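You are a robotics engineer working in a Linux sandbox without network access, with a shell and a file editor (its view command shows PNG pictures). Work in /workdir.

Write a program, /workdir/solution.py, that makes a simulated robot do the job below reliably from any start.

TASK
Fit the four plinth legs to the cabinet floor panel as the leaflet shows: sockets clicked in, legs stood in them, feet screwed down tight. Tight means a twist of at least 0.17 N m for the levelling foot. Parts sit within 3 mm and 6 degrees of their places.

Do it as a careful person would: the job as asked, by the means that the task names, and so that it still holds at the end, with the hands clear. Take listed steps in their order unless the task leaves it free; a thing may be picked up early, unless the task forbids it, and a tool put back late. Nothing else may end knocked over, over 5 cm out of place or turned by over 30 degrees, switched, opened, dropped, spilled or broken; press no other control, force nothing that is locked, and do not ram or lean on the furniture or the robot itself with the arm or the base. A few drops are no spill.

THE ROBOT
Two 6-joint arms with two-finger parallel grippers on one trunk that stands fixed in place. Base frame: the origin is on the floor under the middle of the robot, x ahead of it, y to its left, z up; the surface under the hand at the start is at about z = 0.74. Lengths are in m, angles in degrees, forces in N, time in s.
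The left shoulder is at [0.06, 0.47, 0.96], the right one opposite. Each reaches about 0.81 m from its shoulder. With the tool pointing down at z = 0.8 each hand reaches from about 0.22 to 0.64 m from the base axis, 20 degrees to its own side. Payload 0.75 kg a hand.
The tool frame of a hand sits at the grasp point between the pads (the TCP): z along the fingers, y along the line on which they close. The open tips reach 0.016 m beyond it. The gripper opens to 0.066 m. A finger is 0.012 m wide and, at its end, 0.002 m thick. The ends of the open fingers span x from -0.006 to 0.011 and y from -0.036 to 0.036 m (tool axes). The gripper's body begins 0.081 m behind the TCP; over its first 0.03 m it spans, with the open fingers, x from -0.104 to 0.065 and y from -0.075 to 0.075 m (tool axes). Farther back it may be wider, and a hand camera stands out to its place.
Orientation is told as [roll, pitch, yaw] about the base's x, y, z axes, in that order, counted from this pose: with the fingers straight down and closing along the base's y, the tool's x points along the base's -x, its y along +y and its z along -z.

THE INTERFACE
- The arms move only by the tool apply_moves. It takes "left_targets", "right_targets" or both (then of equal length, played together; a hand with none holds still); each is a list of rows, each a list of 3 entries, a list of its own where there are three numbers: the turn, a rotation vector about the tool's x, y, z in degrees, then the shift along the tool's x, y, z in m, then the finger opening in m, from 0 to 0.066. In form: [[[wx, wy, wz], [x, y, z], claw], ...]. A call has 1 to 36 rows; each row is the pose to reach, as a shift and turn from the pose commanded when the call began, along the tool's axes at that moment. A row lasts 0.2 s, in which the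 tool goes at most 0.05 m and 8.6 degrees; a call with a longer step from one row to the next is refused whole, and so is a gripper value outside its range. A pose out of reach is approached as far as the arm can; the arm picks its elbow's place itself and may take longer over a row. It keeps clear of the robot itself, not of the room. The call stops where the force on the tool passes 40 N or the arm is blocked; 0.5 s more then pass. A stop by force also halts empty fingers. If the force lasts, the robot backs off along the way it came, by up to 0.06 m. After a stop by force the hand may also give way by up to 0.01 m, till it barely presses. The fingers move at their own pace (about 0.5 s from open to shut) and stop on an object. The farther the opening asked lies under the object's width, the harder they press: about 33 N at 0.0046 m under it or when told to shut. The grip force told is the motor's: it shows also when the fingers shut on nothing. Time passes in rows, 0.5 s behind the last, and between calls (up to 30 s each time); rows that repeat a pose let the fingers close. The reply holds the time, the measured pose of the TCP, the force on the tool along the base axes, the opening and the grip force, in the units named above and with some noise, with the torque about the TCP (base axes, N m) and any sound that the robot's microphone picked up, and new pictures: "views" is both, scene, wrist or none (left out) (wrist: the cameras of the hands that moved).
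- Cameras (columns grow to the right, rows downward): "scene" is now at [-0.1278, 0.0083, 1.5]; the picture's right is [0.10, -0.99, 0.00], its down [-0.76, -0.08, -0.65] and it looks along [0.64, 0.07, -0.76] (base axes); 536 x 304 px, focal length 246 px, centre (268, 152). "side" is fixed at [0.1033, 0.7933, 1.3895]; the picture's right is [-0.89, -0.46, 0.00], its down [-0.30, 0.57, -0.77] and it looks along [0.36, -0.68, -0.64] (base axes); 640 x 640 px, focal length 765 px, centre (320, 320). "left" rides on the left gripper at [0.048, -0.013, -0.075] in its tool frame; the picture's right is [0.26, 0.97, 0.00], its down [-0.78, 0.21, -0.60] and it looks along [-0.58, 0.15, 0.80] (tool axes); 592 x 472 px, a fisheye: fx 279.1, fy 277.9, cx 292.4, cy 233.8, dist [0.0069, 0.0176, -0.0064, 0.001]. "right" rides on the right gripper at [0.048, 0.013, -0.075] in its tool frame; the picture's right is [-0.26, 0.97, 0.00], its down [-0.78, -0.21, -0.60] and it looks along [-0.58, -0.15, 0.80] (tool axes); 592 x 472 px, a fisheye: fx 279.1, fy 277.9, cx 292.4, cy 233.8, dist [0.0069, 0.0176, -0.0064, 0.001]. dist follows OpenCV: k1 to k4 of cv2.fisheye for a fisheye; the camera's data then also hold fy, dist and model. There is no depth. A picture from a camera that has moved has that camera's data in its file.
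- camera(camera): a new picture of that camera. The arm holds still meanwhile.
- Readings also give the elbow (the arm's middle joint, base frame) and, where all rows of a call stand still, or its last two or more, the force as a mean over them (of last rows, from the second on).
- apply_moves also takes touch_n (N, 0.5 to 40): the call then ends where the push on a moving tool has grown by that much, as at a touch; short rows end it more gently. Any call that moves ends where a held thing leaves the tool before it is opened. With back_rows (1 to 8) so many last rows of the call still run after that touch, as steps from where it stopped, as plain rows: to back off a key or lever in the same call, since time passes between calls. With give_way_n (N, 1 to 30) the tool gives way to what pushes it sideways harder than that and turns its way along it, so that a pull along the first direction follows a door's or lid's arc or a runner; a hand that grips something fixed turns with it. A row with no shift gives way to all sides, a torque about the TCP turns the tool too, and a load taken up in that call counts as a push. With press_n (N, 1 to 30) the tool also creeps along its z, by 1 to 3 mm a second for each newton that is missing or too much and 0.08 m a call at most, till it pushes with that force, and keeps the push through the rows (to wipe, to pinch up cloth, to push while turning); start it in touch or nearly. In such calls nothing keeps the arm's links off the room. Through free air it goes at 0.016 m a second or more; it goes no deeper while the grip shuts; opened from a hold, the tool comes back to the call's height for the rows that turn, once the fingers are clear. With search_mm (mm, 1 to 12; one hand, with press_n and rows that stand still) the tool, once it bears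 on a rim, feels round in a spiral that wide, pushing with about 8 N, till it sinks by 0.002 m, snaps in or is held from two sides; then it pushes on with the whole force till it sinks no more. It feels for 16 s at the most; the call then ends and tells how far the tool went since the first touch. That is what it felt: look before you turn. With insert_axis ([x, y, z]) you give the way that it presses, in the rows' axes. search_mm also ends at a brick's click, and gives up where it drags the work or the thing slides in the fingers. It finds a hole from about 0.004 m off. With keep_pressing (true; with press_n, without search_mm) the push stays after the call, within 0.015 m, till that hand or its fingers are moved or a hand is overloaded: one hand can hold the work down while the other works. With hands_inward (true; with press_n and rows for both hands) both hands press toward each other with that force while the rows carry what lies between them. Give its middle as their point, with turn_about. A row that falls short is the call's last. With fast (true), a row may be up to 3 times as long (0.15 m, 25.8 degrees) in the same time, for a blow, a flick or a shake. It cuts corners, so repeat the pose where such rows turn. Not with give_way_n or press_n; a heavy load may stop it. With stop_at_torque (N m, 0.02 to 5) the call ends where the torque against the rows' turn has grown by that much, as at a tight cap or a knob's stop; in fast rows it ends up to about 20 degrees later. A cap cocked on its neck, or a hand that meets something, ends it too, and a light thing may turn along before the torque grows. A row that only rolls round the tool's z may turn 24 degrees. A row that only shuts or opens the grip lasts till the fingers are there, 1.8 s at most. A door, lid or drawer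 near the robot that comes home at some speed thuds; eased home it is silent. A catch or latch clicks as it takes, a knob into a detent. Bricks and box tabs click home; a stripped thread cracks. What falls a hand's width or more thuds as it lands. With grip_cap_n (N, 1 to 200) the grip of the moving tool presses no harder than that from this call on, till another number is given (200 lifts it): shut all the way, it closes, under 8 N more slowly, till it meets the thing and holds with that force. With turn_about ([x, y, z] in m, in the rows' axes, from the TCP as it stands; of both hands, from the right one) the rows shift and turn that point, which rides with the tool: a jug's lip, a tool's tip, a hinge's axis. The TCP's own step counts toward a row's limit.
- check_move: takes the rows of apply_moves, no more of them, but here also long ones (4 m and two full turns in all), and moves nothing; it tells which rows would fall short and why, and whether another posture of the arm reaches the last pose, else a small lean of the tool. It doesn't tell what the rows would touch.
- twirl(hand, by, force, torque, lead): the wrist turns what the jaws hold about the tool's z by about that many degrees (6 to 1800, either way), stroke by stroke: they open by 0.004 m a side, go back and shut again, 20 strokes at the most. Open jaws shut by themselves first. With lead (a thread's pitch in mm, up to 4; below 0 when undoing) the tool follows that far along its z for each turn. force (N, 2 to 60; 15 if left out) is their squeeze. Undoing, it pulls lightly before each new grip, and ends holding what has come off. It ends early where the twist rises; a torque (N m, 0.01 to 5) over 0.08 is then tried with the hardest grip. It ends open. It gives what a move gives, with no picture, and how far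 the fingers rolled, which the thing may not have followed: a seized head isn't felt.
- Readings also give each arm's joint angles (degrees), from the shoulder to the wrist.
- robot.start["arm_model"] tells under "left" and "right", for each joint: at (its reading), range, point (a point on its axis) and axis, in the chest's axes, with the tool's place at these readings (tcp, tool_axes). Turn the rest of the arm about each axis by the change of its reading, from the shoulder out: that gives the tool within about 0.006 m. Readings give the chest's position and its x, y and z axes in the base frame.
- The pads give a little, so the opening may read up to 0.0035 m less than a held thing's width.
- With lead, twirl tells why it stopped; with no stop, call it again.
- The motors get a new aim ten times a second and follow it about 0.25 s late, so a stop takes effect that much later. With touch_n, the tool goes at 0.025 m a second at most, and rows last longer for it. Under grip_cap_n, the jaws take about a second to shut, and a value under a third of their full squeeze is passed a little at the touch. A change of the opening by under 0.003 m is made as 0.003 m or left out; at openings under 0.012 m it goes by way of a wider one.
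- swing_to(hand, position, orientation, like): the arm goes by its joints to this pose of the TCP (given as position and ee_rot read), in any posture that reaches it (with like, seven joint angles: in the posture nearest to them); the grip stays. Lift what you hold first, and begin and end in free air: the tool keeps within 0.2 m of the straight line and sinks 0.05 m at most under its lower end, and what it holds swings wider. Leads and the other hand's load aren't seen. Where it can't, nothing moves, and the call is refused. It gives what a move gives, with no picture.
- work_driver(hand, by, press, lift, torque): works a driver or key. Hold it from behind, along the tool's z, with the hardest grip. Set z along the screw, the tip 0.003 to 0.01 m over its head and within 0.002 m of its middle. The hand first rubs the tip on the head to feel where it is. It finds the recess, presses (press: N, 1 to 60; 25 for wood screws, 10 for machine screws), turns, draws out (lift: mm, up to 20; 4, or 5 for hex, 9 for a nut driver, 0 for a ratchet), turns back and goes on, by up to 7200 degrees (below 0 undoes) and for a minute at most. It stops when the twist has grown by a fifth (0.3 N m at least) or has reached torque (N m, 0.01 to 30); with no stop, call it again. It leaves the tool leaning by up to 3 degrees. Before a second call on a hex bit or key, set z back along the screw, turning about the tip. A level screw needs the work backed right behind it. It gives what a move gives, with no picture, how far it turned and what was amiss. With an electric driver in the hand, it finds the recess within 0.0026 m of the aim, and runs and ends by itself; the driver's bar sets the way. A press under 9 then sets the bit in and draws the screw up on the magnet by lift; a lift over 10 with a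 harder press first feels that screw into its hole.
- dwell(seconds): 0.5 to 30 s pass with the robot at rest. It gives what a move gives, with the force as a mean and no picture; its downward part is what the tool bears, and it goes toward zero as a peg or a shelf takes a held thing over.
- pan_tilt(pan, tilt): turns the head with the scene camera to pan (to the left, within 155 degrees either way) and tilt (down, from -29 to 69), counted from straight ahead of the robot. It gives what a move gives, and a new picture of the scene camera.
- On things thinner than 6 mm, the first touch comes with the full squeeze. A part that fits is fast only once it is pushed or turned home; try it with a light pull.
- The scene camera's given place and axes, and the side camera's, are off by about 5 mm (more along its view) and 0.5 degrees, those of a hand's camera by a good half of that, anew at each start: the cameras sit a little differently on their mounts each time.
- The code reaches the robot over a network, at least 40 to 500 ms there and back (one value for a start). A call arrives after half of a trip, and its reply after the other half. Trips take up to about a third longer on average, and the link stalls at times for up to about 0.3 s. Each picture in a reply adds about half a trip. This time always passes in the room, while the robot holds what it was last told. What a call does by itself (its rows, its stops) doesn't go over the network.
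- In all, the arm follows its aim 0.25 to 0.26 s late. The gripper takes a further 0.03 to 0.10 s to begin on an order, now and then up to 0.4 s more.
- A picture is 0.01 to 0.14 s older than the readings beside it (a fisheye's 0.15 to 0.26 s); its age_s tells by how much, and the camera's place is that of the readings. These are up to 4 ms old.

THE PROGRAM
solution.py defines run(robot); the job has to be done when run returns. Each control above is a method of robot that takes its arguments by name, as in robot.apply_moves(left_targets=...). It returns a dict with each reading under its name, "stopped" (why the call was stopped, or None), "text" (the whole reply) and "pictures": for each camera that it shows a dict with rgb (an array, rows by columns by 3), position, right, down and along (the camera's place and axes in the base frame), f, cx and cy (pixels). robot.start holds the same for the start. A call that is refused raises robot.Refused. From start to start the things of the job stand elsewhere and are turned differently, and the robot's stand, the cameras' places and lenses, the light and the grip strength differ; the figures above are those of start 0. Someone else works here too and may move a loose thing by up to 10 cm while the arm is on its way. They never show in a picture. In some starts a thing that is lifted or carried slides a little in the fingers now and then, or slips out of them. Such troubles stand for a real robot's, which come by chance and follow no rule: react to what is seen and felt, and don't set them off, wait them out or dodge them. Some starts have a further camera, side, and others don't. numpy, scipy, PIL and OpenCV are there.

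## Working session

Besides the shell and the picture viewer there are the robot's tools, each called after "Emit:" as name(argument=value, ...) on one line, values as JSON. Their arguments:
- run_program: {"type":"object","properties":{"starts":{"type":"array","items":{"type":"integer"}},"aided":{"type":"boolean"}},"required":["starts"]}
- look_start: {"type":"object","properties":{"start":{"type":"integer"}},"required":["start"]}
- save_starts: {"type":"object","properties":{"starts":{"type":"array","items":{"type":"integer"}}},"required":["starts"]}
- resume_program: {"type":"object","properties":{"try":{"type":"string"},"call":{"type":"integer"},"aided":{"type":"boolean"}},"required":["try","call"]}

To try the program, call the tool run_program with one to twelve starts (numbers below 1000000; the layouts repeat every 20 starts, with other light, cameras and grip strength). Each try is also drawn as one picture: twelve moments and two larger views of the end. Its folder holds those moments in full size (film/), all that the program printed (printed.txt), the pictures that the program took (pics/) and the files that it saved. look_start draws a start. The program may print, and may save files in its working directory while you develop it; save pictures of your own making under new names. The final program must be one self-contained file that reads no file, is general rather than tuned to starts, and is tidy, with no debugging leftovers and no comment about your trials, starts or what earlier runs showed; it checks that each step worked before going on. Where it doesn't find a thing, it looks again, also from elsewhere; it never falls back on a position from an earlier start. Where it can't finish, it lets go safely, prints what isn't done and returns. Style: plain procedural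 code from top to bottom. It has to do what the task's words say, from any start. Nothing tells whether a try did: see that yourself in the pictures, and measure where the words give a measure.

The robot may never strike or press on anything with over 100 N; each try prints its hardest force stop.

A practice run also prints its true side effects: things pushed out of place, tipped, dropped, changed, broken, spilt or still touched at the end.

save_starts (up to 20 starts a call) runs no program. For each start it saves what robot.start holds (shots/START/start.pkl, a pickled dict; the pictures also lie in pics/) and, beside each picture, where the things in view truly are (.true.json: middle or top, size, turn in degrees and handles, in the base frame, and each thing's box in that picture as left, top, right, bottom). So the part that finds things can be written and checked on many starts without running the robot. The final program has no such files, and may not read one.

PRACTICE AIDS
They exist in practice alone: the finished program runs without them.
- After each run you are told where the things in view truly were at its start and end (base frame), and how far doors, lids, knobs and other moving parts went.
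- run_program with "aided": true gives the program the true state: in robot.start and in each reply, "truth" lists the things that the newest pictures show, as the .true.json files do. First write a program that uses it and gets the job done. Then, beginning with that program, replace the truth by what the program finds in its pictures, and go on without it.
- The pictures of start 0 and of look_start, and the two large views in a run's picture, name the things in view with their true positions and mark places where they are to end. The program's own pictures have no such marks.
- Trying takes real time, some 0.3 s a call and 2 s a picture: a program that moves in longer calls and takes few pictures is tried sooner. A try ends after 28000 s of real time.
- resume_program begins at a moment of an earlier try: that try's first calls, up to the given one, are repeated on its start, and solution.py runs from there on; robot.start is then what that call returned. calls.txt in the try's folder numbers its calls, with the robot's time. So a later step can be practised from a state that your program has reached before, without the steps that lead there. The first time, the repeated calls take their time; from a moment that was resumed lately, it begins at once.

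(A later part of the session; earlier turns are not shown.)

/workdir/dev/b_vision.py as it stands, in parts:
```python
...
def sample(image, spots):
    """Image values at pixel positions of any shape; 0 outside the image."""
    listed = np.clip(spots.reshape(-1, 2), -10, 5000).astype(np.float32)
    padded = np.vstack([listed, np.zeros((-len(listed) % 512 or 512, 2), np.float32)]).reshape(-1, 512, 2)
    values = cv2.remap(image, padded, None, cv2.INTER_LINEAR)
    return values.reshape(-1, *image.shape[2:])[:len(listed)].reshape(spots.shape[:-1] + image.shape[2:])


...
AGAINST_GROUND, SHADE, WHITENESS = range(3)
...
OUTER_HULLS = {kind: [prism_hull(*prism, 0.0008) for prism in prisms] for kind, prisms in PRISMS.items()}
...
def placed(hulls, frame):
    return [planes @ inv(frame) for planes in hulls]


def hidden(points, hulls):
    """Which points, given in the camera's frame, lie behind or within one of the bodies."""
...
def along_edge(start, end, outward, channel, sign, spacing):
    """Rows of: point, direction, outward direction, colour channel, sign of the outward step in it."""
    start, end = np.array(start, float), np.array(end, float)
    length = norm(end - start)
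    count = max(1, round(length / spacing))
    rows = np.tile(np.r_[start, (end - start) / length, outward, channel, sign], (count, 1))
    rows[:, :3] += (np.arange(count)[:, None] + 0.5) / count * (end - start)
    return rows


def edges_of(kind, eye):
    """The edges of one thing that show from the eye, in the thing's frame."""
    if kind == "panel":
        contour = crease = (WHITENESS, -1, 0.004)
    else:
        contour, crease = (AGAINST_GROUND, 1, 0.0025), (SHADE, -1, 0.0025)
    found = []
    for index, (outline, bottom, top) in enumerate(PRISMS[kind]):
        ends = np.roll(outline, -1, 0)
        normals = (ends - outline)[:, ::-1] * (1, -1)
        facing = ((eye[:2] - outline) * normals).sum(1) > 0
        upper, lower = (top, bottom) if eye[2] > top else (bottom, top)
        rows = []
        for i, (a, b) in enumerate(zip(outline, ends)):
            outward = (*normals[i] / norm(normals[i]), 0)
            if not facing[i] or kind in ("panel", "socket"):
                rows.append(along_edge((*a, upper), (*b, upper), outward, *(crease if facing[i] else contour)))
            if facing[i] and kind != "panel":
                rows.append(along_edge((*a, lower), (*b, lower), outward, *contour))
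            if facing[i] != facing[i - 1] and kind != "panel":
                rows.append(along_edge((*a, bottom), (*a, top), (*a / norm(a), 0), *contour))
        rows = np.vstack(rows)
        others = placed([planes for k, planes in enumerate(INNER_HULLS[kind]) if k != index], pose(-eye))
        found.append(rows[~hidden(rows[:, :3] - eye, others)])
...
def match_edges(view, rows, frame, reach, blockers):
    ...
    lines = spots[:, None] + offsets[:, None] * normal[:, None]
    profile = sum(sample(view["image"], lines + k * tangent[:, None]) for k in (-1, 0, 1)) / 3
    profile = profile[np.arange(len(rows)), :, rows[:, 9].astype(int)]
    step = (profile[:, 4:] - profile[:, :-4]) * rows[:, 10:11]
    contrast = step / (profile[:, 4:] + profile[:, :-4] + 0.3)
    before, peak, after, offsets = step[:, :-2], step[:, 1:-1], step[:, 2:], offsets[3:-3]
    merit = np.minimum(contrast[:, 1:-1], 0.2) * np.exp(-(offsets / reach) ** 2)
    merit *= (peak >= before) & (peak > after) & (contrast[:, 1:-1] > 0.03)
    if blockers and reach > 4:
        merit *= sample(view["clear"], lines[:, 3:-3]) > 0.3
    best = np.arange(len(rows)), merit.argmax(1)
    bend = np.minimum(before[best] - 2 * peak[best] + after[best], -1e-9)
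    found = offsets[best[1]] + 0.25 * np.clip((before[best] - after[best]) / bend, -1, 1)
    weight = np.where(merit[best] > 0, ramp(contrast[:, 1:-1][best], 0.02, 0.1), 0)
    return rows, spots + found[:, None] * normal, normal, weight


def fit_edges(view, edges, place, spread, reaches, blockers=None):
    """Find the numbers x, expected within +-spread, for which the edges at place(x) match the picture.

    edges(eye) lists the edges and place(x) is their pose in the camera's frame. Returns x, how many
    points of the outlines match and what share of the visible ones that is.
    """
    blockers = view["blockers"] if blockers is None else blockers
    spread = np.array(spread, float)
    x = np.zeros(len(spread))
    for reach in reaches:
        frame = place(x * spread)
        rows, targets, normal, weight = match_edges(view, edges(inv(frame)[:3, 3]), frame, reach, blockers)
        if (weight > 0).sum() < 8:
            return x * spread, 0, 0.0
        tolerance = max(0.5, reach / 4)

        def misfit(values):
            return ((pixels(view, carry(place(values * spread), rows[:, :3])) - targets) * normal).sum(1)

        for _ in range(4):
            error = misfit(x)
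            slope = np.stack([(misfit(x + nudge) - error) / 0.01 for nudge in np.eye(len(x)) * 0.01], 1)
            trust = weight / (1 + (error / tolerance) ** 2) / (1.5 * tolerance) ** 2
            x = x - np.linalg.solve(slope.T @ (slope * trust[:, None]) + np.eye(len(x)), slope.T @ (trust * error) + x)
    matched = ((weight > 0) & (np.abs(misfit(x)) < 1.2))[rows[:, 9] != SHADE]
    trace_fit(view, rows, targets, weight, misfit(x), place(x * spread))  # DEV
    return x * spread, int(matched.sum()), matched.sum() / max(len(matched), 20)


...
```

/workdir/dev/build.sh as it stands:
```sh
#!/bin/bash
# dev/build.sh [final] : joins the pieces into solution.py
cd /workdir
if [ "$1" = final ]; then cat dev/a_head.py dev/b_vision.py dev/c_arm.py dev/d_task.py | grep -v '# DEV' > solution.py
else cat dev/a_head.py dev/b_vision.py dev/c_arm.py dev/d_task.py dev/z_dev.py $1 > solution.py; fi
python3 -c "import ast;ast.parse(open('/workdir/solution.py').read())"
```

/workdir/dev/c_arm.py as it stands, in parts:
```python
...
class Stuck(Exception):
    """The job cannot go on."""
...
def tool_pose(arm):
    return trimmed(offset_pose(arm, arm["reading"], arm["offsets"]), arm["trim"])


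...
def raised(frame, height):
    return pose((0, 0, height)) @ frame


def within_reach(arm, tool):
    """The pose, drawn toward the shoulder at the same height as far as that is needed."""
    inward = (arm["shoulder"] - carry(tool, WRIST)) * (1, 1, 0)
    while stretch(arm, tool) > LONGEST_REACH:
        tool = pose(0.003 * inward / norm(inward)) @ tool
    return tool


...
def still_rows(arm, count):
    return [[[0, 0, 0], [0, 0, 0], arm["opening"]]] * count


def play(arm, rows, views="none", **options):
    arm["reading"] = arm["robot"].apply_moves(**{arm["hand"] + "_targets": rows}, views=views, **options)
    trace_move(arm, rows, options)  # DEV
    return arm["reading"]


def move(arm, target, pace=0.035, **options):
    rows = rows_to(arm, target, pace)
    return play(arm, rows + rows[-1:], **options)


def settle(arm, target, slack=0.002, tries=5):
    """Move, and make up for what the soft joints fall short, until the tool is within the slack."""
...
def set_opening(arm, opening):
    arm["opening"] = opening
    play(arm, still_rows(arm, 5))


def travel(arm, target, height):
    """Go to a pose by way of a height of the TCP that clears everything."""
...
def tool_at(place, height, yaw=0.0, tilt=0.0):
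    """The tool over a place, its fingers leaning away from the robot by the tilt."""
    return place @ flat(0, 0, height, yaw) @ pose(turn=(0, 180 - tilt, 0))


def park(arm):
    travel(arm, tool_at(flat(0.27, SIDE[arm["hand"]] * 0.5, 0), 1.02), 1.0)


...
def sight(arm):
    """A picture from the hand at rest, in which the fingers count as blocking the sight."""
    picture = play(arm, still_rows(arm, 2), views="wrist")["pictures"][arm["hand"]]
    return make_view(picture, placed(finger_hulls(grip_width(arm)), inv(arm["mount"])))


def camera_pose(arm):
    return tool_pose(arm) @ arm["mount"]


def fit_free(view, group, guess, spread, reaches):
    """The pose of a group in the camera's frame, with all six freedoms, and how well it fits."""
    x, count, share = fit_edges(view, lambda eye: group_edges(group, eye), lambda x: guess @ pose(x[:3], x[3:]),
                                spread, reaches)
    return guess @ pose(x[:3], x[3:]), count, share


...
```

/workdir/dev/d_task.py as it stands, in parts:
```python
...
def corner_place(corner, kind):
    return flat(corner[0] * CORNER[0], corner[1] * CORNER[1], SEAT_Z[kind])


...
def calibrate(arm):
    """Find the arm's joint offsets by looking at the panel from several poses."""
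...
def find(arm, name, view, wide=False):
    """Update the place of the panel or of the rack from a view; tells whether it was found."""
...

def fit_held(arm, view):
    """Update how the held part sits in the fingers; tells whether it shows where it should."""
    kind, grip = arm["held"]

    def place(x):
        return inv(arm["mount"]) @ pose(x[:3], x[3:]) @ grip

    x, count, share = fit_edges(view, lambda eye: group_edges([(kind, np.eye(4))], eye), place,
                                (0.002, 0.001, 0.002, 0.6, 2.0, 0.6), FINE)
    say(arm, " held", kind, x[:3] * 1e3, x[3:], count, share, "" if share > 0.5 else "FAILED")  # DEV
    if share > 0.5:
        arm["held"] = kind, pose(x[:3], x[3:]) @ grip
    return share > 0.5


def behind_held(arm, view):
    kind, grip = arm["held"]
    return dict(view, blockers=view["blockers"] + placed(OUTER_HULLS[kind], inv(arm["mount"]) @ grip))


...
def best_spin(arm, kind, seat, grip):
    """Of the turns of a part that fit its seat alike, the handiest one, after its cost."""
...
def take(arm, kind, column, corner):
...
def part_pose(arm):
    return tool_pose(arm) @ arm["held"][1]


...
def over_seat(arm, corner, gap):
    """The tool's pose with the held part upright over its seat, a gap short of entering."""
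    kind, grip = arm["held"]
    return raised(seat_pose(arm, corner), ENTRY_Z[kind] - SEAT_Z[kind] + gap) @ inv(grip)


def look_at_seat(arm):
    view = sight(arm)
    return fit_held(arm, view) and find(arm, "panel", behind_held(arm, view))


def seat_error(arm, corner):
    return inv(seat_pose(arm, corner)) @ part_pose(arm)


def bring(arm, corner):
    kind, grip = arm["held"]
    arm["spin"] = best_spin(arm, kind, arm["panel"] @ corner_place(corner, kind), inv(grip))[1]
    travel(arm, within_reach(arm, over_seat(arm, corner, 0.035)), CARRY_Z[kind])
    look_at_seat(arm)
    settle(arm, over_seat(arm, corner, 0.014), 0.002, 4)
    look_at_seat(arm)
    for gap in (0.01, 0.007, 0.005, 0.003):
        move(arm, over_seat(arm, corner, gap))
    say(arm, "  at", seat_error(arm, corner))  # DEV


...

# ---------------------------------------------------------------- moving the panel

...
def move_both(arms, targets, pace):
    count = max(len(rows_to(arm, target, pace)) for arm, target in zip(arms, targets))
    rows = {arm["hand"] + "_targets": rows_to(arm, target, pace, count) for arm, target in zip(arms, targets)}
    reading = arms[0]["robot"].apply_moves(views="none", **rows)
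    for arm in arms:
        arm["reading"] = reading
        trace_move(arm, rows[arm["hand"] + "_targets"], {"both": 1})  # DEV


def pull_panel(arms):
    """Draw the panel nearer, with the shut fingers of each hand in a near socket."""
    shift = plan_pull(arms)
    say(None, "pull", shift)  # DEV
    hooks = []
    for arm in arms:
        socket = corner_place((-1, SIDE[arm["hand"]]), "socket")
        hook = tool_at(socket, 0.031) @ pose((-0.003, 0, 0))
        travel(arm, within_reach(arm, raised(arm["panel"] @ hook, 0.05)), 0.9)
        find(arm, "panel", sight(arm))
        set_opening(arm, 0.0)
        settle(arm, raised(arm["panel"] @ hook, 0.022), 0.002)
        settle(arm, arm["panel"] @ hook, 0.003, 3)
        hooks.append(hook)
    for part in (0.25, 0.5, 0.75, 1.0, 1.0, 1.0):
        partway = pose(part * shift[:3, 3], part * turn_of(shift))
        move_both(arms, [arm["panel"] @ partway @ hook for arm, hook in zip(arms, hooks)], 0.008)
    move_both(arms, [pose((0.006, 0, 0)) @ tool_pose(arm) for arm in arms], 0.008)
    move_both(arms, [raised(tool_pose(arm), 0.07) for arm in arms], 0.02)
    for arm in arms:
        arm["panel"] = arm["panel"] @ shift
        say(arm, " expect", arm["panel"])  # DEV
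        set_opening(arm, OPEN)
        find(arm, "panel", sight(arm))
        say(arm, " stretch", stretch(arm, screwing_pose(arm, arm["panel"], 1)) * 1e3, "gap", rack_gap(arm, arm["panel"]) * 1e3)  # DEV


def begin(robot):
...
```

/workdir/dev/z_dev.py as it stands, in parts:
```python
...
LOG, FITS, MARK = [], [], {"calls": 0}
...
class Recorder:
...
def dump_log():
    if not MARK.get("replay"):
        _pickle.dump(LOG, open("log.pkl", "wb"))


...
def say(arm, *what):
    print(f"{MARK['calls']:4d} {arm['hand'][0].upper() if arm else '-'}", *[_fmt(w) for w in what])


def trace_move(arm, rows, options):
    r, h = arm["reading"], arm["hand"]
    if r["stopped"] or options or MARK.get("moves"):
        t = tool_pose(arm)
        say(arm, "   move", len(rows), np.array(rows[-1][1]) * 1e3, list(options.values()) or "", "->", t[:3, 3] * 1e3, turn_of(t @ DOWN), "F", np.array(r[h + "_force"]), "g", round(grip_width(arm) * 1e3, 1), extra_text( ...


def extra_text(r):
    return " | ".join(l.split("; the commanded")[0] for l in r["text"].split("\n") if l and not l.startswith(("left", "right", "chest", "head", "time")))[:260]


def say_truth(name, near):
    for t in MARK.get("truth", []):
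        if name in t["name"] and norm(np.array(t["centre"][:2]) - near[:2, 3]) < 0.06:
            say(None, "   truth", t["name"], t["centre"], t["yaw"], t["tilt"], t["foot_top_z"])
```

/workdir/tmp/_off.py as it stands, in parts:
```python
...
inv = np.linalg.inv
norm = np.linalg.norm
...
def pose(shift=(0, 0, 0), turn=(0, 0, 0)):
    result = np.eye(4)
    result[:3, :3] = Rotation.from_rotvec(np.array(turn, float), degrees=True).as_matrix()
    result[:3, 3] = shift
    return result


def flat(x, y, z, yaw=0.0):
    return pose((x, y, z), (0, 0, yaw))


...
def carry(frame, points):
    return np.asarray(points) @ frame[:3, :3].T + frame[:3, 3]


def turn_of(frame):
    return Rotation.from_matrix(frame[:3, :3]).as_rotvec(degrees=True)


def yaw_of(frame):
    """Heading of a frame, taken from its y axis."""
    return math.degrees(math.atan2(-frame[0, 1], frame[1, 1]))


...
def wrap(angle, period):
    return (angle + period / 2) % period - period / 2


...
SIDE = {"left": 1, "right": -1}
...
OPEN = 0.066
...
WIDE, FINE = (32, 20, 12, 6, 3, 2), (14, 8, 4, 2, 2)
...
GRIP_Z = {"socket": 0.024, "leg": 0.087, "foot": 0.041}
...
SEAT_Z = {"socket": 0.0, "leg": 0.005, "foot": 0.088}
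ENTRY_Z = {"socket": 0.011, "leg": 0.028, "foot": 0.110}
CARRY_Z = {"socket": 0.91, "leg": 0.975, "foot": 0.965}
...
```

View /workdir/tmp/m.png

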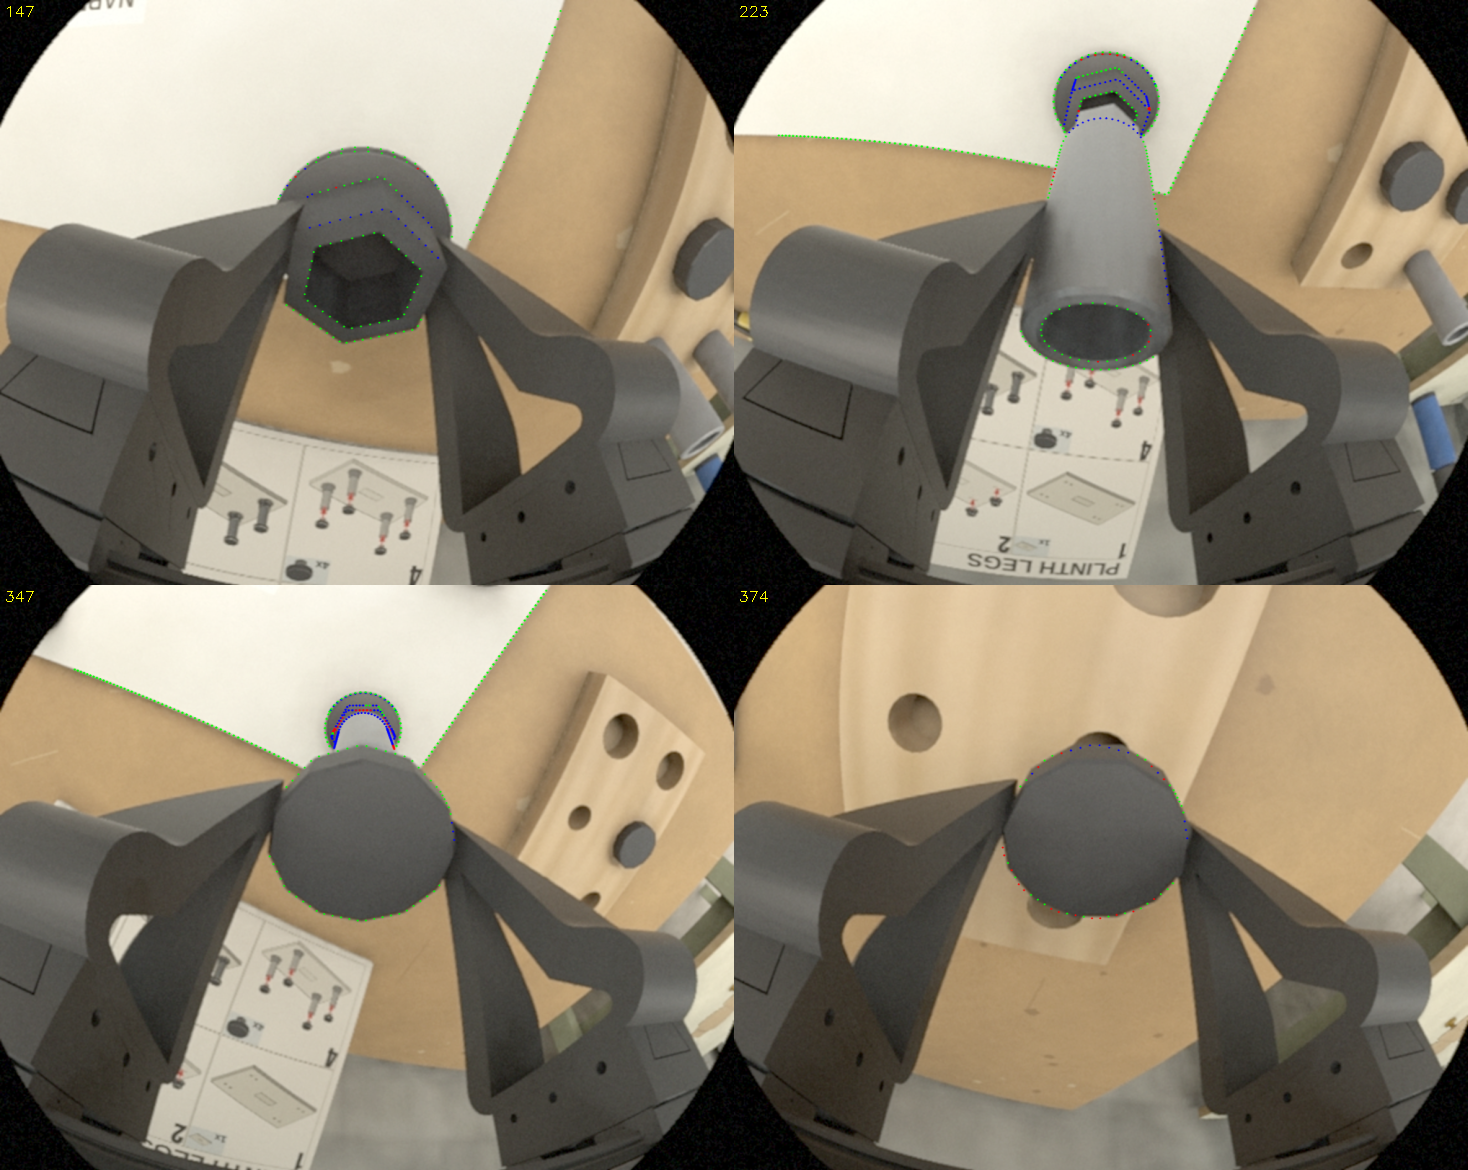

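```bash
cd /workdir; python3 - <<'E'
s=open('dev/b_vision.py').read()
s=s.replace('''    """Rows of: point, direction, outward direction, colour channel, sign of the outward step in it."""''','''    """Rows of: point, direction, outward direction, colour channel, sign of the outward step, whether it surely shows."""''')
s=s.replace('''outward, channel, sign], (count, 1))''','''outward, channel, sign, channel != SHADE], (count, 1))''')
s=s.replace('''    found = []
    for index, (kind, frame) in enumerate(group):
        rows = edges_of(kind, carry(inv(frame), eye))
        rows[:, :9] = (rows[:, :9].reshape(-1, 3) @ frame[:3, :3].T).reshape(-1, 9)
        rows[:, :3] += frame[:3, 3]
        others = [planes for k, (other, place) in enumerate(group) if k != index and other != "panel"
                  for planes in placed(OUTER_HULLS[other], pose(-eye) @ place)]
        found.append(rows[~hidden(rows[:, :3] - eye, others)])
    return np.vstack(found)
''','''    bodies = [placed(OUTER_HULLS[kind], pose(-eye) @ frame) if kind != "panel" else [] for kind, frame in group]
    found = []
    for index, (kind, frame) in enumerate(group):
        rows = edges_of(kind, carry(inv(frame), eye))
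        rows[:, :9] = (rows[:, :9].reshape(-1, 3) @ frame[:3, :3].T).reshape(-1, 9)
        rows[:, :3] += frame[:3, 3]
        found.append(rows[~hidden(rows[:, :3] - eye, sum(bodies[:index] + bodies[index + 1:], []))])
    rows = np.vstack(found)
    rows[:, 11] *= ~hidden(3 * (rows[:, :3] + 0.003 * rows[:, 6:9] - eye), sum(bodies, []))
    return rows
''')
s=s.replace('''    if blockers and reach > 4:
        merit *= sample(view["clear"], lines[:, 3:-3]) > 0.3
''','''    if blockers:
        rows[:, 11] *= sample(view["clear"], spots + 4 * normal) > 0.5
        merit *= (sample(view["clear"], lines[:, 3:-3]) > 0.3) | (reach <= 4)
''')
s=s.replace('''[rows[:, 9] != SHADE]''','''[rows[:, 11] > 0]''')
s=s.replace("max(len(matched), 20)","max(len(matched), 16)")
open('dev/b_vision.py','w').write(s)

s=open('dev/d_task.py').read()
a=s.index('def fit_held'); b=s.index('def behind_held')
s=s[:a]+'''def fit_part(view, kind, guess, spread, spins=(0,)):
    """The pose of one part in the camera's frame, free to shift and to turn about the place of the grip."""
    middle = pose((0, 0, GRIP_Z[kind]))
    fits = [fit_free(view, [(kind, inv(middle))], guess @ flat(0, 0, 0, spin) @ middle, spread, FINE) for spin in spins]
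    seen, count, share = max(fits, key=lambda fit: fit[2])
    return seen @ inv(middle), count, share


def fit_held(arm, view):
    """Update how the held part sits in the fingers; tells whether it shows where it should."""
    kind, grip = arm["held"]
    spread = (0.002, 0.002, 0.002, 1.5, 1.5, {"socket": 1.0, "leg": 0.01, "foot": 4.0}[kind])
    seen, count, share = fit_part(view, kind, inv(arm["mount"]) @ grip, spread)
    change = arm["mount"] @ seen @ inv(grip)  # DEV
    say(arm, " held", kind, change[:3, 3] * 1e3, turn_of(change), count, share, "" if share > 0.6 else "FAILED")  # DEV
    if share > 0.6:
        arm["held"] = kind, arm["mount"] @ seen
    return share > 0.6


'''+s[b:]
a=s.index('def bring'); b=s.index('# ---------------------------------------------------------------- moving the panel')
s=s[:a]+'''def gap_left(arm, corner):
    """How far the held part still is from entering its seat; below zero once it is in."""
    kind = arm["held"][0]
    return seat_error(arm, corner)[2, 3] + SEAT_Z[kind] - ENTRY_Z[kind]


def bring(arm, corner):
    kind, grip = arm["held"]
    arm["spin"] = best_spin(arm, kind, arm["panel"] @ corner_place(corner, kind), inv(grip))[1]
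    ahead = pose((-0.04 if kind == "socket" else 0.0, 0, 0))
    travel(arm, within_reach(arm, over_seat(arm, corner, 0.035) @ ahead), CARRY_Z[kind])
    if not look_at_seat(arm):
        raise Stuck("seat not seen")


def push(arm, force, rows, **options):
    """Push the held part along its own axis."""
    axis = -arm["held"][1][:3, 2]
    return play(arm, still_rows(arm, rows), press_n=force, insert_axis=axis.round(3).tolist(), **options)


def enter(arm, corner):
    """Line the held part up with its seat and lower it in; tells whether it went in."""
    settle(arm, over_seat(arm, corner, 0.014), 0.002, 4)
    if not look_at_seat(arm):
        raise Stuck("seat not seen")
    for gap in (0.01, 0.007, 0.005, 0.003, 0.001, -0.001):
        if gap_left(arm, corner) > gap:
            move(arm, over_seat(arm, corner, gap))
    say(arm, "  at", seat_error(arm, corner))  # DEV
    push(arm, 4, 8)
    say(arm, "  gap", gap_left(arm, corner) * 1e3, seat_error(arm, corner))  # DEV
    if gap_left(arm, corner) > -0.005:
        push(arm, 10, 10, search_mm=4)
        say(arm, "  gap", gap_left(arm, corner) * 1e3, seat_error(arm, corner))  # DEV
    return gap_left(arm, corner) < -0.005


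def press_home(arm, corner):
    kind = arm["held"][0]
    for _ in range(3):
        reply = push(arm, 28 if kind == "socket" else 12, 10)
        say(arm, "  home", seat_error(arm, corner))  # DEV
        if "snap" in reply["text"] or kind != "socket":
            return True
    return False


def let_go(arm):
    tool = tool_pose(arm)
    set_opening(arm, OPEN)
    arm["held"] = None
    move(arm, within_reach(arm, tool @ pose((0, 0, -0.06))))


def screw_down(arm, corner, torque=0.3):
    """Turn the foot down stroke by stroke, with the hand centred on it anew each time."""
    foot = part_pose(arm)
    set_opening(arm, OPEN)
    arm["held"] = None
    tight = 0
    for _ in range(24):
        yaw = 45 + wrap(yaw_of(foot), 30)
        settle(arm, tool_at(flat(*foot[:3, 3]), 0.034, yaw), 0.002, 3)
        view, camera = sight(arm), camera_pose(arm)
        seen, count, share = fit_part(view, "foot", inv(camera) @ flat(*foot[:3, 3], yaw_of(foot)), (0.003, 0.003, 0.003, 0.5, 0.5, 6), (0, 10, 20))
        if share < 0.6:
            raise Stuck("foot not seen")
        foot = camera @ seen
        say(arm, "  foot", inv(arm["panel"] @ corner_place(corner, "foot")) @ foot, count, share)  # DEV
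        if tight >= 2:
            return True
        yaw = 45 + wrap(yaw_of(foot), 30)
        settle(arm, tool_at(flat(*foot[:3, 3]), 0.034, yaw), 0.001, 3)
        before = (inv(flat(*foot[:3, 3])) @ tool_pose(arm))[:3, 3] * 1e3  # DEV
        reply = arm["reading"] = arm["robot"].twirl(hand=arm["hand"], by=140, lead=3, torque=torque)
        say(arm, "  twirl", before, (inv(flat(*foot[:3, 3])) @ tool_pose(arm))[:3, 3] * 1e3, yaw_of(tool_pose(arm)) - yaw, extra_text(reply))  # DEV
        tight = tight + 1 if "torque asked" in reply["text"] else 0
    return False


'''+s[b:]
s=s.replace("hook = tool_at(socket, 0.031) @ pose((-0.003, 0, 0))","hook = tool_at(socket, 0.034) @ pose((-0.003, 0, 0))")
s=s.replace('''    for part in (0.25, 0.5, 0.75, 1.0, 1.0, 1.0):
        partway = pose(part * shift[:3, 3], part * turn_of(shift))
        move_both(arms, [arm["panel"] @ partway @ hook for arm, hook in zip(arms, hooks)], 0.008)
    move_both(arms, [pose((0.006, 0, 0)) @ tool_pose(arm) for arm in arms], 0.008)
    move_both(arms, [raised(tool_pose(arm), 0.07) for arm in arms], 0.02)
''','''    for part in (*np.linspace(0, 1, 3 + int(norm(shift[:3, 3]) / 0.015))[1:], 1.0):
        partway = pose(part * shift[:3, 3], part * turn_of(shift))
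        move_both(arms, [arm["panel"] @ partway @ hook for arm, hook in zip(arms, hooks)], 0.006)
    ends = [pose((0.004, 0, 0)) @ tool_pose(arm) for arm in arms]
    for height in (0.004, 0.01, 0.02, 0.07):
        move_both(arms, [raised(end, height) for end in ends], 0.02)
''')
s=s.replace('''        trace_move(arm, rows[arm["hand"] + "_targets"], {"both": 1})  # DEV''','''        trace_move(arm, rows[arm["hand"] + "_targets"], {})  # DEV''')
open('dev/d_task.py','w').write(s)
E
cat > dev/x1.py <<'E'
def one(arm, kind, row):
    robot = arm["robot"]
    side = SIDE[arm["hand"]]
    corner = (row, side)
    column = [c for k, c in sorted(arm["stock"], key=lambda s: s[1] * side) if k == kind][0]
    take(arm, kind, column, corner)
    bring(arm, corner)
    if not enter(arm, corner):
        raise Stuck("not in")
    where = part_pose(arm)
    if kind == "foot":
        screw_down(arm, corner)
        if MARK.get("strip"):
            for torque in (0.4, 0.5, 0.7, 0.9, 1.2):
                settle(arm, tool_at(flat(*where[:3, 3]), 0.026, 45), 0.002, 3)
                r = arm["reading"] = robot.twirl(hand=arm["hand"], by=60, lead=3, torque=torque)
                say(arm, "strip", torque, extra_text(r))
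                sight(arm)
                say_truth(kind, where)
    else:
        press_home(arm, corner)
    let_go(arm)
    arm["fitted"].append((kind, corner))
    find(arm, "panel", sight(arm))
    say_truth(kind if kind != "leg" else "plinth", where)


def run(robot):
    robot = Recorder(robot)
    try:
        arms = begin(robot)
        for arm in arms:
            calibrate(arm)
            one(arm, "socket", -1)
            park(arm)
        pull_panel(arms)
        park(arms[1])
        for arm in arms:
            one(arm, "socket", 1)
            park(arm)
        for kind in ("leg", "foot"):
            for arm in arms:
                one(arm, kind, 1)
                MARK["strip"] = arm["hand"] == "right"
                one(arm, kind, -1)
                MARK["strip"] = False
                park(arm)
    except Stuck as e:
        print("STUCK", e)
    finally:
        dump_log()
E
cat >> dev/z_dev.py <<'E'


_lines = []
_print = print


def print(*a):
    _lines.append(" ".join(str(x) for x in a).replace(" lean 0.0>", ">").replace(" 758.0", "").replace(" 768.0", ""))
    if MARK.get("replay"):
        _print(_lines[-1])
    else:
        open("trace.txt", "a").write(_lines[-1] + "\n")
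        if not _lines[-1][:4].strip().isdigit():
            _print(_lines[-1])
E
dev/build.sh dev/x1.py
```

```text
(no output)
```

Emit:
run_program(starts=[3,13], aided=true)

```text
start 3: the program ran to its end; ended at 1561 s after 768 calls; force stops 1, the hardest at 46 N; side effects: none; picture: runs/011_start3/film.png
truly, at the start (base frame, m): cabinet floor panel middle [0.463, 0.045, 0.749], turned -94.0 degrees; plinth leg middle [0.553, 0.471, 0.796], turned -78.0 degrees; plinth leg middle [0.59, -0.283, 0.796], turned -83.0 degrees; plinth leg middle [0.569, 0.391, 0.796], turned -78.0 degrees; plinth leg middle [0.6, -0.364, 0.796], turned -83.0 degrees; leg socket middle [0.386, 0.436, 0.776], turned -78.0 degrees; levelling foot middle [0.469, 0.453, 0.764], turned -78.0 degrees; leg socket middle [0.421, -0.303, 0.776], turned -83.0 degrees; levelling foot middle [0.506, -0.293, 0.764], turned -83.0 degrees; leg socket middle [0.403, 0.355, 0.776], turned -78.0 degrees; levelling foot middle [0.486, 0.373, 0.764], turned -78.0 degrees; leg socket middle [0.431, -0.384, 0.776], turned -83.0 degrees; levelling foot middle [0.515, -0.374, 0.764], turned -83.0 degrees; parts rack middle [0.478, 0.413, 0.754], turned -78.0 degrees; parts rack middle [0.51, -0.333, 0.754], turned -83.0 degrees
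truly, at the end (base frame, m): cabinet floor panel middle [0.426, 0.048, 0.749], turned -98.0 degrees; plinth leg middle [0.366, 0.213, 0.816], turned -98.0 degrees; plinth leg middle [0.486, -0.117, 0.816], turned -98.0 degrees; plinth leg middle [0.529, 0.19, 0.816], turned -97.0 degrees; plinth leg middle [0.323, -0.094, 0.816], turned -101.0 degrees; leg socket middle [0.528, 0.19, 0.767], turned -98.0 degrees; levelling foot middle [0.366, 0.213, 0.865], turned -69.0 degrees; leg socket middle [0.323, -0.094, 0.767], turned -98.0 degrees; levelling foot middle [0.486, -0.117, 0.865], turned -68.0 degrees; leg socket middle [0.366, 0.213, 0.767], turned -98.0 degrees; levelling foot middle [0.529, 0.19, 0.865], turned -67.0 degrees; leg socket middle [0.486, -0.117, 0.767], turned -98.0 degrees; levelling foot middle [0.323, -0.094, 0.865], turned -41.0 degrees; parts rack middle [0.47, 0.415, 0.754], turned -78.0 degrees; parts rack middle [0.503, -0.336, 0.754], turned -83.0 degrees

start 13: the program ran to its end; ended at 480 s after 328 calls; force stops 0; side effects: cl leg1 is still touched; picture: runs/011_start13/film.png
truly, at the start (base frame, m): cabinet floor panel middle [0.542, 0.037, 0.749], turned -93.0 degrees; plinth leg middle [0.562, 0.406, 0.796], turned -105.0 degrees; plinth leg middle [0.589, -0.25, 0.796], turned -78.0 degrees; plinth leg middle [0.541, 0.327, 0.796], turned -105.0 degrees; plinth leg middle [0.606, -0.33, 0.796], turned -78.0 degrees; leg socket middle [0.398, 0.45, 0.776], turned -105.0 degrees; levelling foot middle [0.48, 0.428, 0.764], turned -105.0 degrees; leg socket middle [0.423, -0.286, 0.776], turned -78.0 degrees; levelling foot middle [0.506, -0.268, 0.764], turned -78.0 degrees; leg socket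 middle [0.377, 0.371, 0.776], turned -105.0 degrees; levelling foot middle [0.459, 0.349, 0.764], turned -105.0 degrees; leg socket middle [0.44, -0.366, 0.776], turned -78.0 degrees; levelling foot middle [0.523, -0.348, 0.764], turned -78.0 degrees; parts rack middle [0.47, 0.389, 0.754], turned -105.0 degrees; parts rack middle [0.514, -0.308, 0.754], turned -78.0 degrees
truly, at the end (base frame, m): cabinet floor panel middle [0.432, 0.029, 0.749], turned -93.0 degrees; plinth leg middle [0.359, 0.189, 0.816], turned -93.0 degrees; plinth leg middle [0.505, -0.13, 0.836], turned -102.0 degrees; plinth leg middle [0.523, 0.18, 0.816], turned -93.0 degrees; plinth leg middle [0.599, -0.346, 0.796], turned -92.0 degrees; leg socket middle [0.523, 0.18, 0.767], turned -93.0 degrees; levelling foot middle [0.479, 0.429, 0.764], turned -105.0 degrees; leg socket middle [0.342, -0.121, 0.767], turned -93.0 degrees; levelling foot middle [0.502, -0.277, 0.764], turned -78.0 degrees; leg socket middle [0.359, 0.189, 0.767], turned -93.0 degrees; levelling foot middle [0.457, 0.35, 0.764], turned -105.0 degrees; leg socket middle [0.506, -0.13, 0.767], turned -93.0 degrees; levelling foot middle [0.514, -0.361, 0.764], turned -80.0 degrees; parts rack middle [0.508, -0.319, 0.754], turned -80.0 degrees; parts rack middle [0.468, 0.389, 0.754], turned -105.0 degrees; leaflet middle [0.846, 0.102, 0.873], turned -92.0 degrees
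STUCK not in
```

```bash
cd /workdir; grep -v "find rack\|search rack\|grasped\| cal \|survey" runs/011_start3/trace.txt | grep -v "held.* \(0\.9\|1.00\)" | grep -v "find panel.* \(0\.9\|1.00\)" | sed 's/the [a-z]* tool went since the first touch/went/; s/stopped in row.*hand): //; s/fingers rolled/rolled/; s/the twist at the wrist rose to the //; s/\[0.0 0.0 0.0\] //' | cut -c1-200 | awk '$1<560'
```

```text
   6 L mount [-0.1 0.6 -0.9] [-0.1 0.2 0.3] 0.94
  16 L take socket -1 (-1, 1) [0.0 -0.0 0.0]
  36 L  held socket [0.0 -0.7 -0.6] [0.3 0.2 -0.3] 36 0.88 
  50 L   at <0.8 -0.7 10.3 yaw -0.2 lean 0.4>
  51 L    move 8 [4, [0.008, -0.004, 1.0]] -> [404.6 217.2 789.8] [-0.1 -0.6 -2.4] F [-1.7 0.6 0.2] g 35.60 
  51 L   gap -2.14 <0.9 -0.5 8.9 yaw 0.0 lean 0.3>
  52 L    move 10 [10, [0.008, -0.004, 1.0], 4] -> [404.7 217.5 781.5] [0.1 -0.2 -2.3] F [-1.1 -0.3 3.7] g 35.60 went: [0.0, 0.0003, -0.0079] | it sank and bears again, or is held from two sides
  52 L   gap -10.49 <0.8 -0.1 0.5 yaw 0.2 lean 0.3>
  53 L    move 10 [28, [0.008, -0.004, 1.0]] -> [404.4 217.6 780.3] [0.2 -0.3 -2.3] F [-10.9 9.9 26.9] g 35.60 heard: snap
  53 L   home <0.5 0.0 -0.6 yaw 0.2 lean 0.2>
  54 L    move 5  -> [407.1 220.4 779.6] [-0.0 -0.4 -2.3] F [-0.5 0.3 -0.5] g 51.20 stops so far: 1, the hardest at 46 N | the force on the tool passed its limit at 46 N (the readings are from after t
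  56 -    truth leg socket [0.393, 0.204, 0.767] -94.00 0 [0.747, 0.786]
  62 R mount [2.0 3.3 0.1] [0.1 -0.1 -0.0] 0.99
  73 R take socket 1 (-1, -1) [0.0 -0.0 0.0]
 103 R   at <-0.8 0.1 10.5 yaw -0.1 lean 0.1>
 104 R    move 8 [4, [0.011, 0.005, 1.0]] -> [378.4 -110.0 782.1] [-0.1 -0.9 -4.8] F [-1.1 -2.6 9.8] g 36.00 stops so far: 1, the hardest at 46 N
 104 R   gap -10.04 <0.8 0.1 1.0 yaw 0.1 lean 0.4>
 105 R    move 10 [28, [0.011, 0.005, 1.0]] -> [379.0 -110.1 781.2] [-0.0 -0.9 -4.8] F [-7.1 -10.0 26.7] g 36.00 heard: snap | stops so far: 1, the hardest at 46 N
 105 R   home <1.4 0.1 0.1 yaw 0.1 lean 0.4>
 108 -    truth leg socket [0.37, -0.105, 0.767] -94.00 0 [0.747, 0.786]
 111 - pull <-40.0 0.0 0.0 yaw -4.0>
 136 L  expect <438.8 60.6 yaw -6.7>
 138 L  stretch 574.02 gap 38.52
 138 R  expect <434.4 40.0 yaw -8.9>
 140 R  stretch 580.94 gap 69.24
 143 L take socket 1 (1, 1) [0.0 -0.0 0.0]
 160 L  held socket [-0.1 0.1 -0.5] [0.1 0.3 -0.1] 36 0.88 
 174 L   at <-0.9 -1.1 9.4 yaw -0.1 lean 0.3>
 175 L    move 8 [4, [0.006, -0.001, 1.0]] -> [539.3 205.7 781.6] [-0.3 -0.4 -6.1] F [-1.6 1.8 9.0] g 36.00 stops so far: 1, the hardest at 46 N
 175 L   gap -9.90 <-0.2 -0.5 1.1 yaw 0.0 lean 0.3>
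 176 L    move 10 [28, [0.006, -0.001, 1.0]] -> [540.1 205.9 780.1] [-0.3 -0.5 -6.2] F [-13.5 8.8 30.2] g 36.00 heard: snap | stops so far: 1, the hardest at 46 N
 176 L   home <0.6 -0.2 -0.4 yaw -0.1 lean 0.4>
 179 -    truth leg socket [0.528, 0.19, 0.767] -98.00 0 [0.747, 0.786]
 183 R take socket -1 (1, -1) [0.0 -0.0 0.0]
 196 R  held socket [-0.8 1.1 -0.4] [0.1 0.5 -0.0] 33 0.80 
 212 R   at <-1.7 -1.5 10.3 yaw 0.0 lean 0.4>
 213 R    move 8 [4, [0.014, -0.007, 1.0]] -> [495.2 -123.5 782.0] [0.4 -1.0 -8.6] F [-1.4 -2.3 9.7] g 35.60 stops so far: 1, the hardest at 46 N
 213 R   gap -9.83 <0.4 0.4 1.2 yaw -0.0 lean 0.2>
 214 R    move 10 [28, [0.014, -0.007, 1.0]] -> [496.1 -123.5 780.2] [0.6 -1.2 -8.6] F [-12.3 -11.0 29.7] g 35.60 heard: snap | stops so far: 1, the hardest at 46 N
 214 R   home <1.4 0.6 -0.6 yaw -0.0 lean 0.4>
 217 -    truth leg socket [0.486, -0.117, 0.767] -98.00 0 [0.747, 0.786]
 220 L take leg -1 (1, 1) [0.0 -15.0 0.0]
 244 L  held leg [0.0 0.0 -0.0] [-0.0 -0.1 0.0] 59 0.82 
 246 L  held leg [0.1 0.0 -0.0] [0.0 -0.0 -0.0] 53 0.74 
 252 L   at <-0.7 -2.2 22.9 yaw -0.4 lean 0.4>
 253 L    move 8 [4, [0.239, -0.006, 0.971]] -> [542.1 205.2 869.2] [-0.8 -14.0 -6.1] F [-0.9 0.5 0.4] g 32.80 stops so far: 1, the hardest at 46 N
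 253 L   gap -2.87 <0.3 -1.6 20.1 yaw -0.5 lean 0.4>
 254 L    move 10 [10, [0.239, -0.006, 0.971], 4] -> [542.7 205.6 848.6] [-0.9 -14.5 -6.5] F [-0.2 0.0 4.2] g 32.80 went: [0.0002, 0.0003, -0.02] | stops so far: 1, the hardest at 46 N | it sank and b
 254 L   gap -23.44 <1.7 -1.3 -0.4 yaw -0.9 lean 0.8>
 255 L    move 10 [12, [0.239, -0.006, 0.971]] -> [544.2 205.6 848.4] [-1.2 -15.3 -6.6] F [-3.3 2.9 12.4] g 32.80 stops so far: 1, the hardest at 46 N
 255 L   home <4.3 -1.5 -0.6 yaw -1.0 lean 1.7>
 258 -    truth plinth leg [0.528, 0.19, 0.816] -98.00 0 [0.763, 0.868]
 258 L take leg 1 (-1, 1) [0.0 -15.0 0.0]
 273 L  held leg [-0.7 -0.4 -0.6] [0.1 -1.0 -0.0] 60 0.82 
 278 L  held leg [0.0 -0.0 0.0] [0.0 0.1 -0.0] 61 0.84 
 280 L  held leg [0.0 -0.0 -0.1] [0.0 0.0 -0.0] 57 0.78 
 286 L   at <-1.1 -0.5 22.5 yaw -0.4 lean 0.2>
 287 L    move 8 [4, [0.248, -0.0, 0.969]] -> [380.4 223.4 869.7] [-0.7 -14.5 -6.7] F [0.2 -0.7 0.3] g 32.80 stops so far: 1, the hardest at 46 N
 287 L   gap -3.45 <0.7 -0.6 19.5 yaw -0.5 lean 0.2>
 288 L    move 10 [10, [0.248, -0.0, 0.969], 4] -> [380.9 223.1 850.0] [0.0 -14.4 -6.6] F [-2.4 0.0 5.9] g 32.80 went: [-0.0001, -0.0007, -0.0194] | stops so far: 1, the hardest at 46 N | it sank and 
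 288 L   gap -23.14 <1.0 0.2 -0.1 yaw -0.4 lean 0.9>
 289 L    move 10 [12, [0.248, -0.0, 0.969]] -> [381.7 222.9 849.8] [-0.3 -14.8 -6.6] F [-4.9 4.1 13.3] g 32.80 stops so far: 1, the hardest at 46 N
 289 L   home <2.4 -0.3 -0.4 yaw -0.4 lean 0.7>
 292 -    truth plinth leg [0.366, 0.213, 0.816] -98.00 0 [0.763, 0.868]
 295 R take leg 1 (1, -1) [0.0 -15.0 0.0]
 309 R  held leg [-0.5 -0.2 -0.2] [-0.4 -0.7 0.1] 58 0.79 
 314 R  held leg [-0.1 0.1 0.0] [0.1 -0.0 -0.0] 59 0.81 
 316 R  held leg [-0.1 0.0 0.1] [0.1 0.0 -0.0] 52 0.71 
 322 R   at <-0.2 -1.0 21.2 yaw -0.1 lean 0.2>
 323 R    move 8 [4, [0.246, -0.003, 0.969]] -> [498.4 -122.6 854.9] [-1.0 -14.0 -9.1] F [-2.0 -0.4 1.6] g 32.80 stops so far: 1, the hardest at 46 N
 323 R   gap -18.47 <0.3 0.1 4.5 yaw -0.2 lean 0.2>
 324 R    move 10 [12, [0.246, -0.003, 0.969]] -> [499.3 -122.5 850.4] [-0.9 -14.6 -9.0] F [-4.0 -4.0 12.8] g 32.80 stops so far: 1, the hardest at 46 N
 324 R   home <2.1 0.5 -0.0 yaw -0.0 lean 0.4>
 327 -    truth plinth leg [0.486, -0.117, 0.816] -98.00 0 [0.763, 0.868]
 327 R take leg -1 (-1, -1) [0.0 -15.0 0.0]
 342 R  held leg [-1.0 -1.0 -0.2] [-0.6 -0.6 0.2] 49 0.67 
 347 R  held leg [0.1 0.0 -0.4] [0.0 -0.3 -0.0] 62 0.85 
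 347 R  find panel <440.0 39.5 yaw -8.6> 119 0.82 2 trim [-0.2 -0.5 -0.4] 
 350 R  held leg [0.2 -0.0 -0.3] [-0.0 -0.3 0.0] 59 0.81 
 350 R  find panel <441.4 39.3 yaw -8.7> 106 0.83 2 trim [-0.3 -0.8 -1.5] 
 355 R   at <1.6 1.4 22.9 yaw -0.2 lean 0.3>
 356 R    move 8 [4, [0.238, 0.005, 0.971]] -> [338.7 -101.6 867.7] [-1.3 -13.9 -9.2] F [-1.3 -1.6 3.6] g 32.80 stops so far: 1, the hardest at 46 N
 356 R   gap -5.40 <0.8 0.0 17.6 yaw -0.3 lean 0.2>
 357 R    move 10 [12, [0.238, 0.005, 0.971]] -> [339.0 -101.3 848.1] [-1.2 -14.3 -8.8] F [-3.4 -3.8 15.6] g 32.80 stops so far: 1, the hardest at 46 N
 357 R   home <1.6 0.6 -1.9 yaw 0.1 lean 0.6>
 360 -    truth plinth leg [0.323, -0.094, 0.816] -98.00 0 [0.763, 0.868]
 363 L take foot -1 (1, 1) [-0.0 -0.0 -15.0]
 393 L   at <-0.1 -1.1 20.5 yaw 0.2 lean 0.4>
 394 L    move 8 [4, [-0.014, -0.003, 1.0]] -> [543.6 205.0 895.8] [-0.1 0.9 9.1] F [-2.1 1.8 7.5] g 50.40 stops so far: 1, the hardest at 46 N
 394 L   gap -12.00 <-0.3 -0.4 10.0 yaw 0.0 lean 0.3>
 399 L   foot <-1.6 -0.3 10.2 yaw 29.9 lean 0.2> 64 1.00
 402 L   twirl [-0.1 -0.6 33.6] [2.7 0.8 41.4] -139.68 stops so far: 1, the hardest at 46 N | rolled: 140.0 | strokes: 2
 405 L   foot <-1.5 -0.0 8.9 yaw 41.0 lean 0.2> 67 1.00
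 409 L   twirl [-0.8 -0.6 32.1] [3.2 2.5 31.3] -139.26 stops so far: 1, the hardest at 46 N | rolled: 140.0 | strokes: 2
 413 L   foot <-1.5 0.1 7.6 yaw 53.6 lean 0.2> 66 1.00
 417 L   twirl [-1.2 -0.3 35.9] [3.8 1.3 40.9] -140.42 stops so far: 1, the hardest at 46 N | rolled: 140.0 | strokes: 2
 420 L   foot <-1.5 -0.0 6.7 yaw 64.9 lean 0.3> 65 0.98
 423 L   twirl [-0.5 -0.2 33.5] [1.0 -1.9 32.9] -139.35 stops so far: 1, the hardest at 46 N | rolled: 140.0 | strokes: 2
 427 L   foot <-1.4 -0.3 5.5 yaw 75.8 lean 0.1> 66 1.00
 431 L   twirl [0.1 1.1 32.7] [3.2 0.8 37.2] -139.24 stops so far: 1, the hardest at 46 N | rolled: 140.0 | strokes: 2
 435 L   foot <-1.2 -0.2 4.4 yaw 88.8 lean 0.2> 67 1.00
 437 L   twirl [0.5 -0.2 34.4] [1.7 1.6 33.7] -139.61 stops so far: 1, the hardest at 46 N | rolled: 140.0 | strokes: 2
 440 L   foot <-1.3 -0.1 3.4 yaw 100.0 lean 0.3> 66 0.99
 444 L   twirl [-0.2 -0.8 32.1] [0.8 1.2 31.3] -139.70 stops so far: 1, the hardest at 46 N | rolled: 140.0 | strokes: 2
 446 L   foot <-1.3 -0.3 2.1 yaw 110.8 lean 0.2> 66 0.97
 450 L   twirl [0.5 -0.1 35.7] [3.2 -0.2 36.8] -70.46 stops so far: 1, the hardest at 46 N | rolled: 101.0 | strokes: 3 | stopped: torque asked for
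 454 L   foot <-1.2 0.1 0.9 yaw 119.9 lean 0.1> 65 0.98
 458 L   twirl [0.0 -0.3 36.4] [-0.6 0.0 38.4] -10.87 stops so far: 1, the hardest at 46 N | rolled: 5.0 | strokes: 2 | stopped: torque asked for
 462 L   foot <-1.4 -0.2 1.4 yaw 120.4 lean 0.2> 65 1.00
 465 -    truth levelling foot [0.529, 0.19, 0.865] -67.00 0 [0.846, 0.883]
 465 L take foot 1 (-1, 1) [-0.0 -0.0 -15.0]
 479 L  held foot [0.3 -0.7 -0.2] [-0.0 -0.3 0.2] 44 0.88 
 492 L   at <-0.8 1.2 19.9 yaw -0.2 lean 0.6>
 493 L    move 8 [4, [0.002, 0.005, 1.0]] -> [379.3 224.8 893.8] [-0.1 -0.1 8.1] F [-1.8 3.3 12.0] g 50.40 stops so far: 1, the hardest at 46 N
 493 L   gap -14.15 <-0.3 -0.1 7.9 yaw -0.3 lean 0.2>
 498 L   foot <-0.6 -0.6 7.9 yaw 29.5 lean 0.2> 67 1.00
 502 L   twirl [0.7 -0.1 32.8] [3.3 3.2 34.3] -139.48 stops so far: 1, the hardest at 46 N | rolled: 140.0 | strokes: 2
 505 L   foot <-0.5 -0.1 6.8 yaw 40.8 lean 0.2> 64 0.98
 509 L   twirl [-1.2 0.7 33.1] [1.8 1.4 34.2] -139.16 stops so far: 1, the hardest at 46 N | rolled: 140.0 | strokes: 2
 513 L   foot <-0.4 -0.2 5.6 yaw 50.8 lean 0.1> 67 1.00
 517 L   twirl [-1.8 1.2 33.3] [3.0 2.3 32.6] -139.08 stops so far: 1, the hardest at 46 N | rolled: 140.0 | strokes: 2
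 520 L   foot <-0.3 -0.4 4.5 yaw 63.8 lean 0.1> 65 0.98
 524 L   twirl [-0.9 0.0 33.2] [0.6 2.9 34.1] -139.83 stops so far: 1, the hardest at 46 N | rolled: 140.0 | strokes: 2
 526 L   foot <-0.5 -0.2 3.4 yaw 74.8 lean 0.2> 61 0.97
 530 L   twirl [-0.1 -0.8 34.5] [0.8 1.8 33.0] -139.63 stops so far: 1, the hardest at 46 N | rolled: 140.0 | strokes: 2
 532 L   foot <-0.4 -0.3 2.2 yaw 85.4 lean 0.2> 63 0.95
 535 L   twirl [-0.2 0.1 33.4] [0.3 0.8 33.3] -140.22 stops so far: 1, the hardest at 46 N | rolled: 140.0 | strokes: 2
 537 L   foot <-0.5 -0.3 1.0 yaw 96.1 lean 0.2> 60 0.95
 541 L   twirl [0.1 -0.1 33.8] [-0.9 2.3 32.3] -139.67 stops so far: 1, the hardest at 46 N | rolled: 140.0 | strokes: 2
 543 L   foot <-0.3 -0.2 -0.2 yaw 107.0 lean 0.2> 65 0.98
 547 L   twirl [0.3 -0.3 34.7] [1.2 1.0 33.8] -62.82 stops so far: 1, the hardest at 46 N | rolled: 101.0 | strokes: 3 | stopped: torque asked for
 549 L   foot <-0.2 -0.1 -1.1 yaw 118.9 lean 0.1> 66 1.00
 552 L   twirl [-0.0 0.4 33.3] [-0.3 -1.0 33.0] -12.01 stops so far: 1, the hardest at 46 N | rolled: 12.0 | strokes: 2 | stopped: torque asked for
 555 L   foot <-0.1 -0.0 -1.0 yaw 119.3 lean 0.2> 68 1.00
 558 -    truth levelling foot [0.366, 0.213, 0.865] -69.00 0 [0.846, 0.883]
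```

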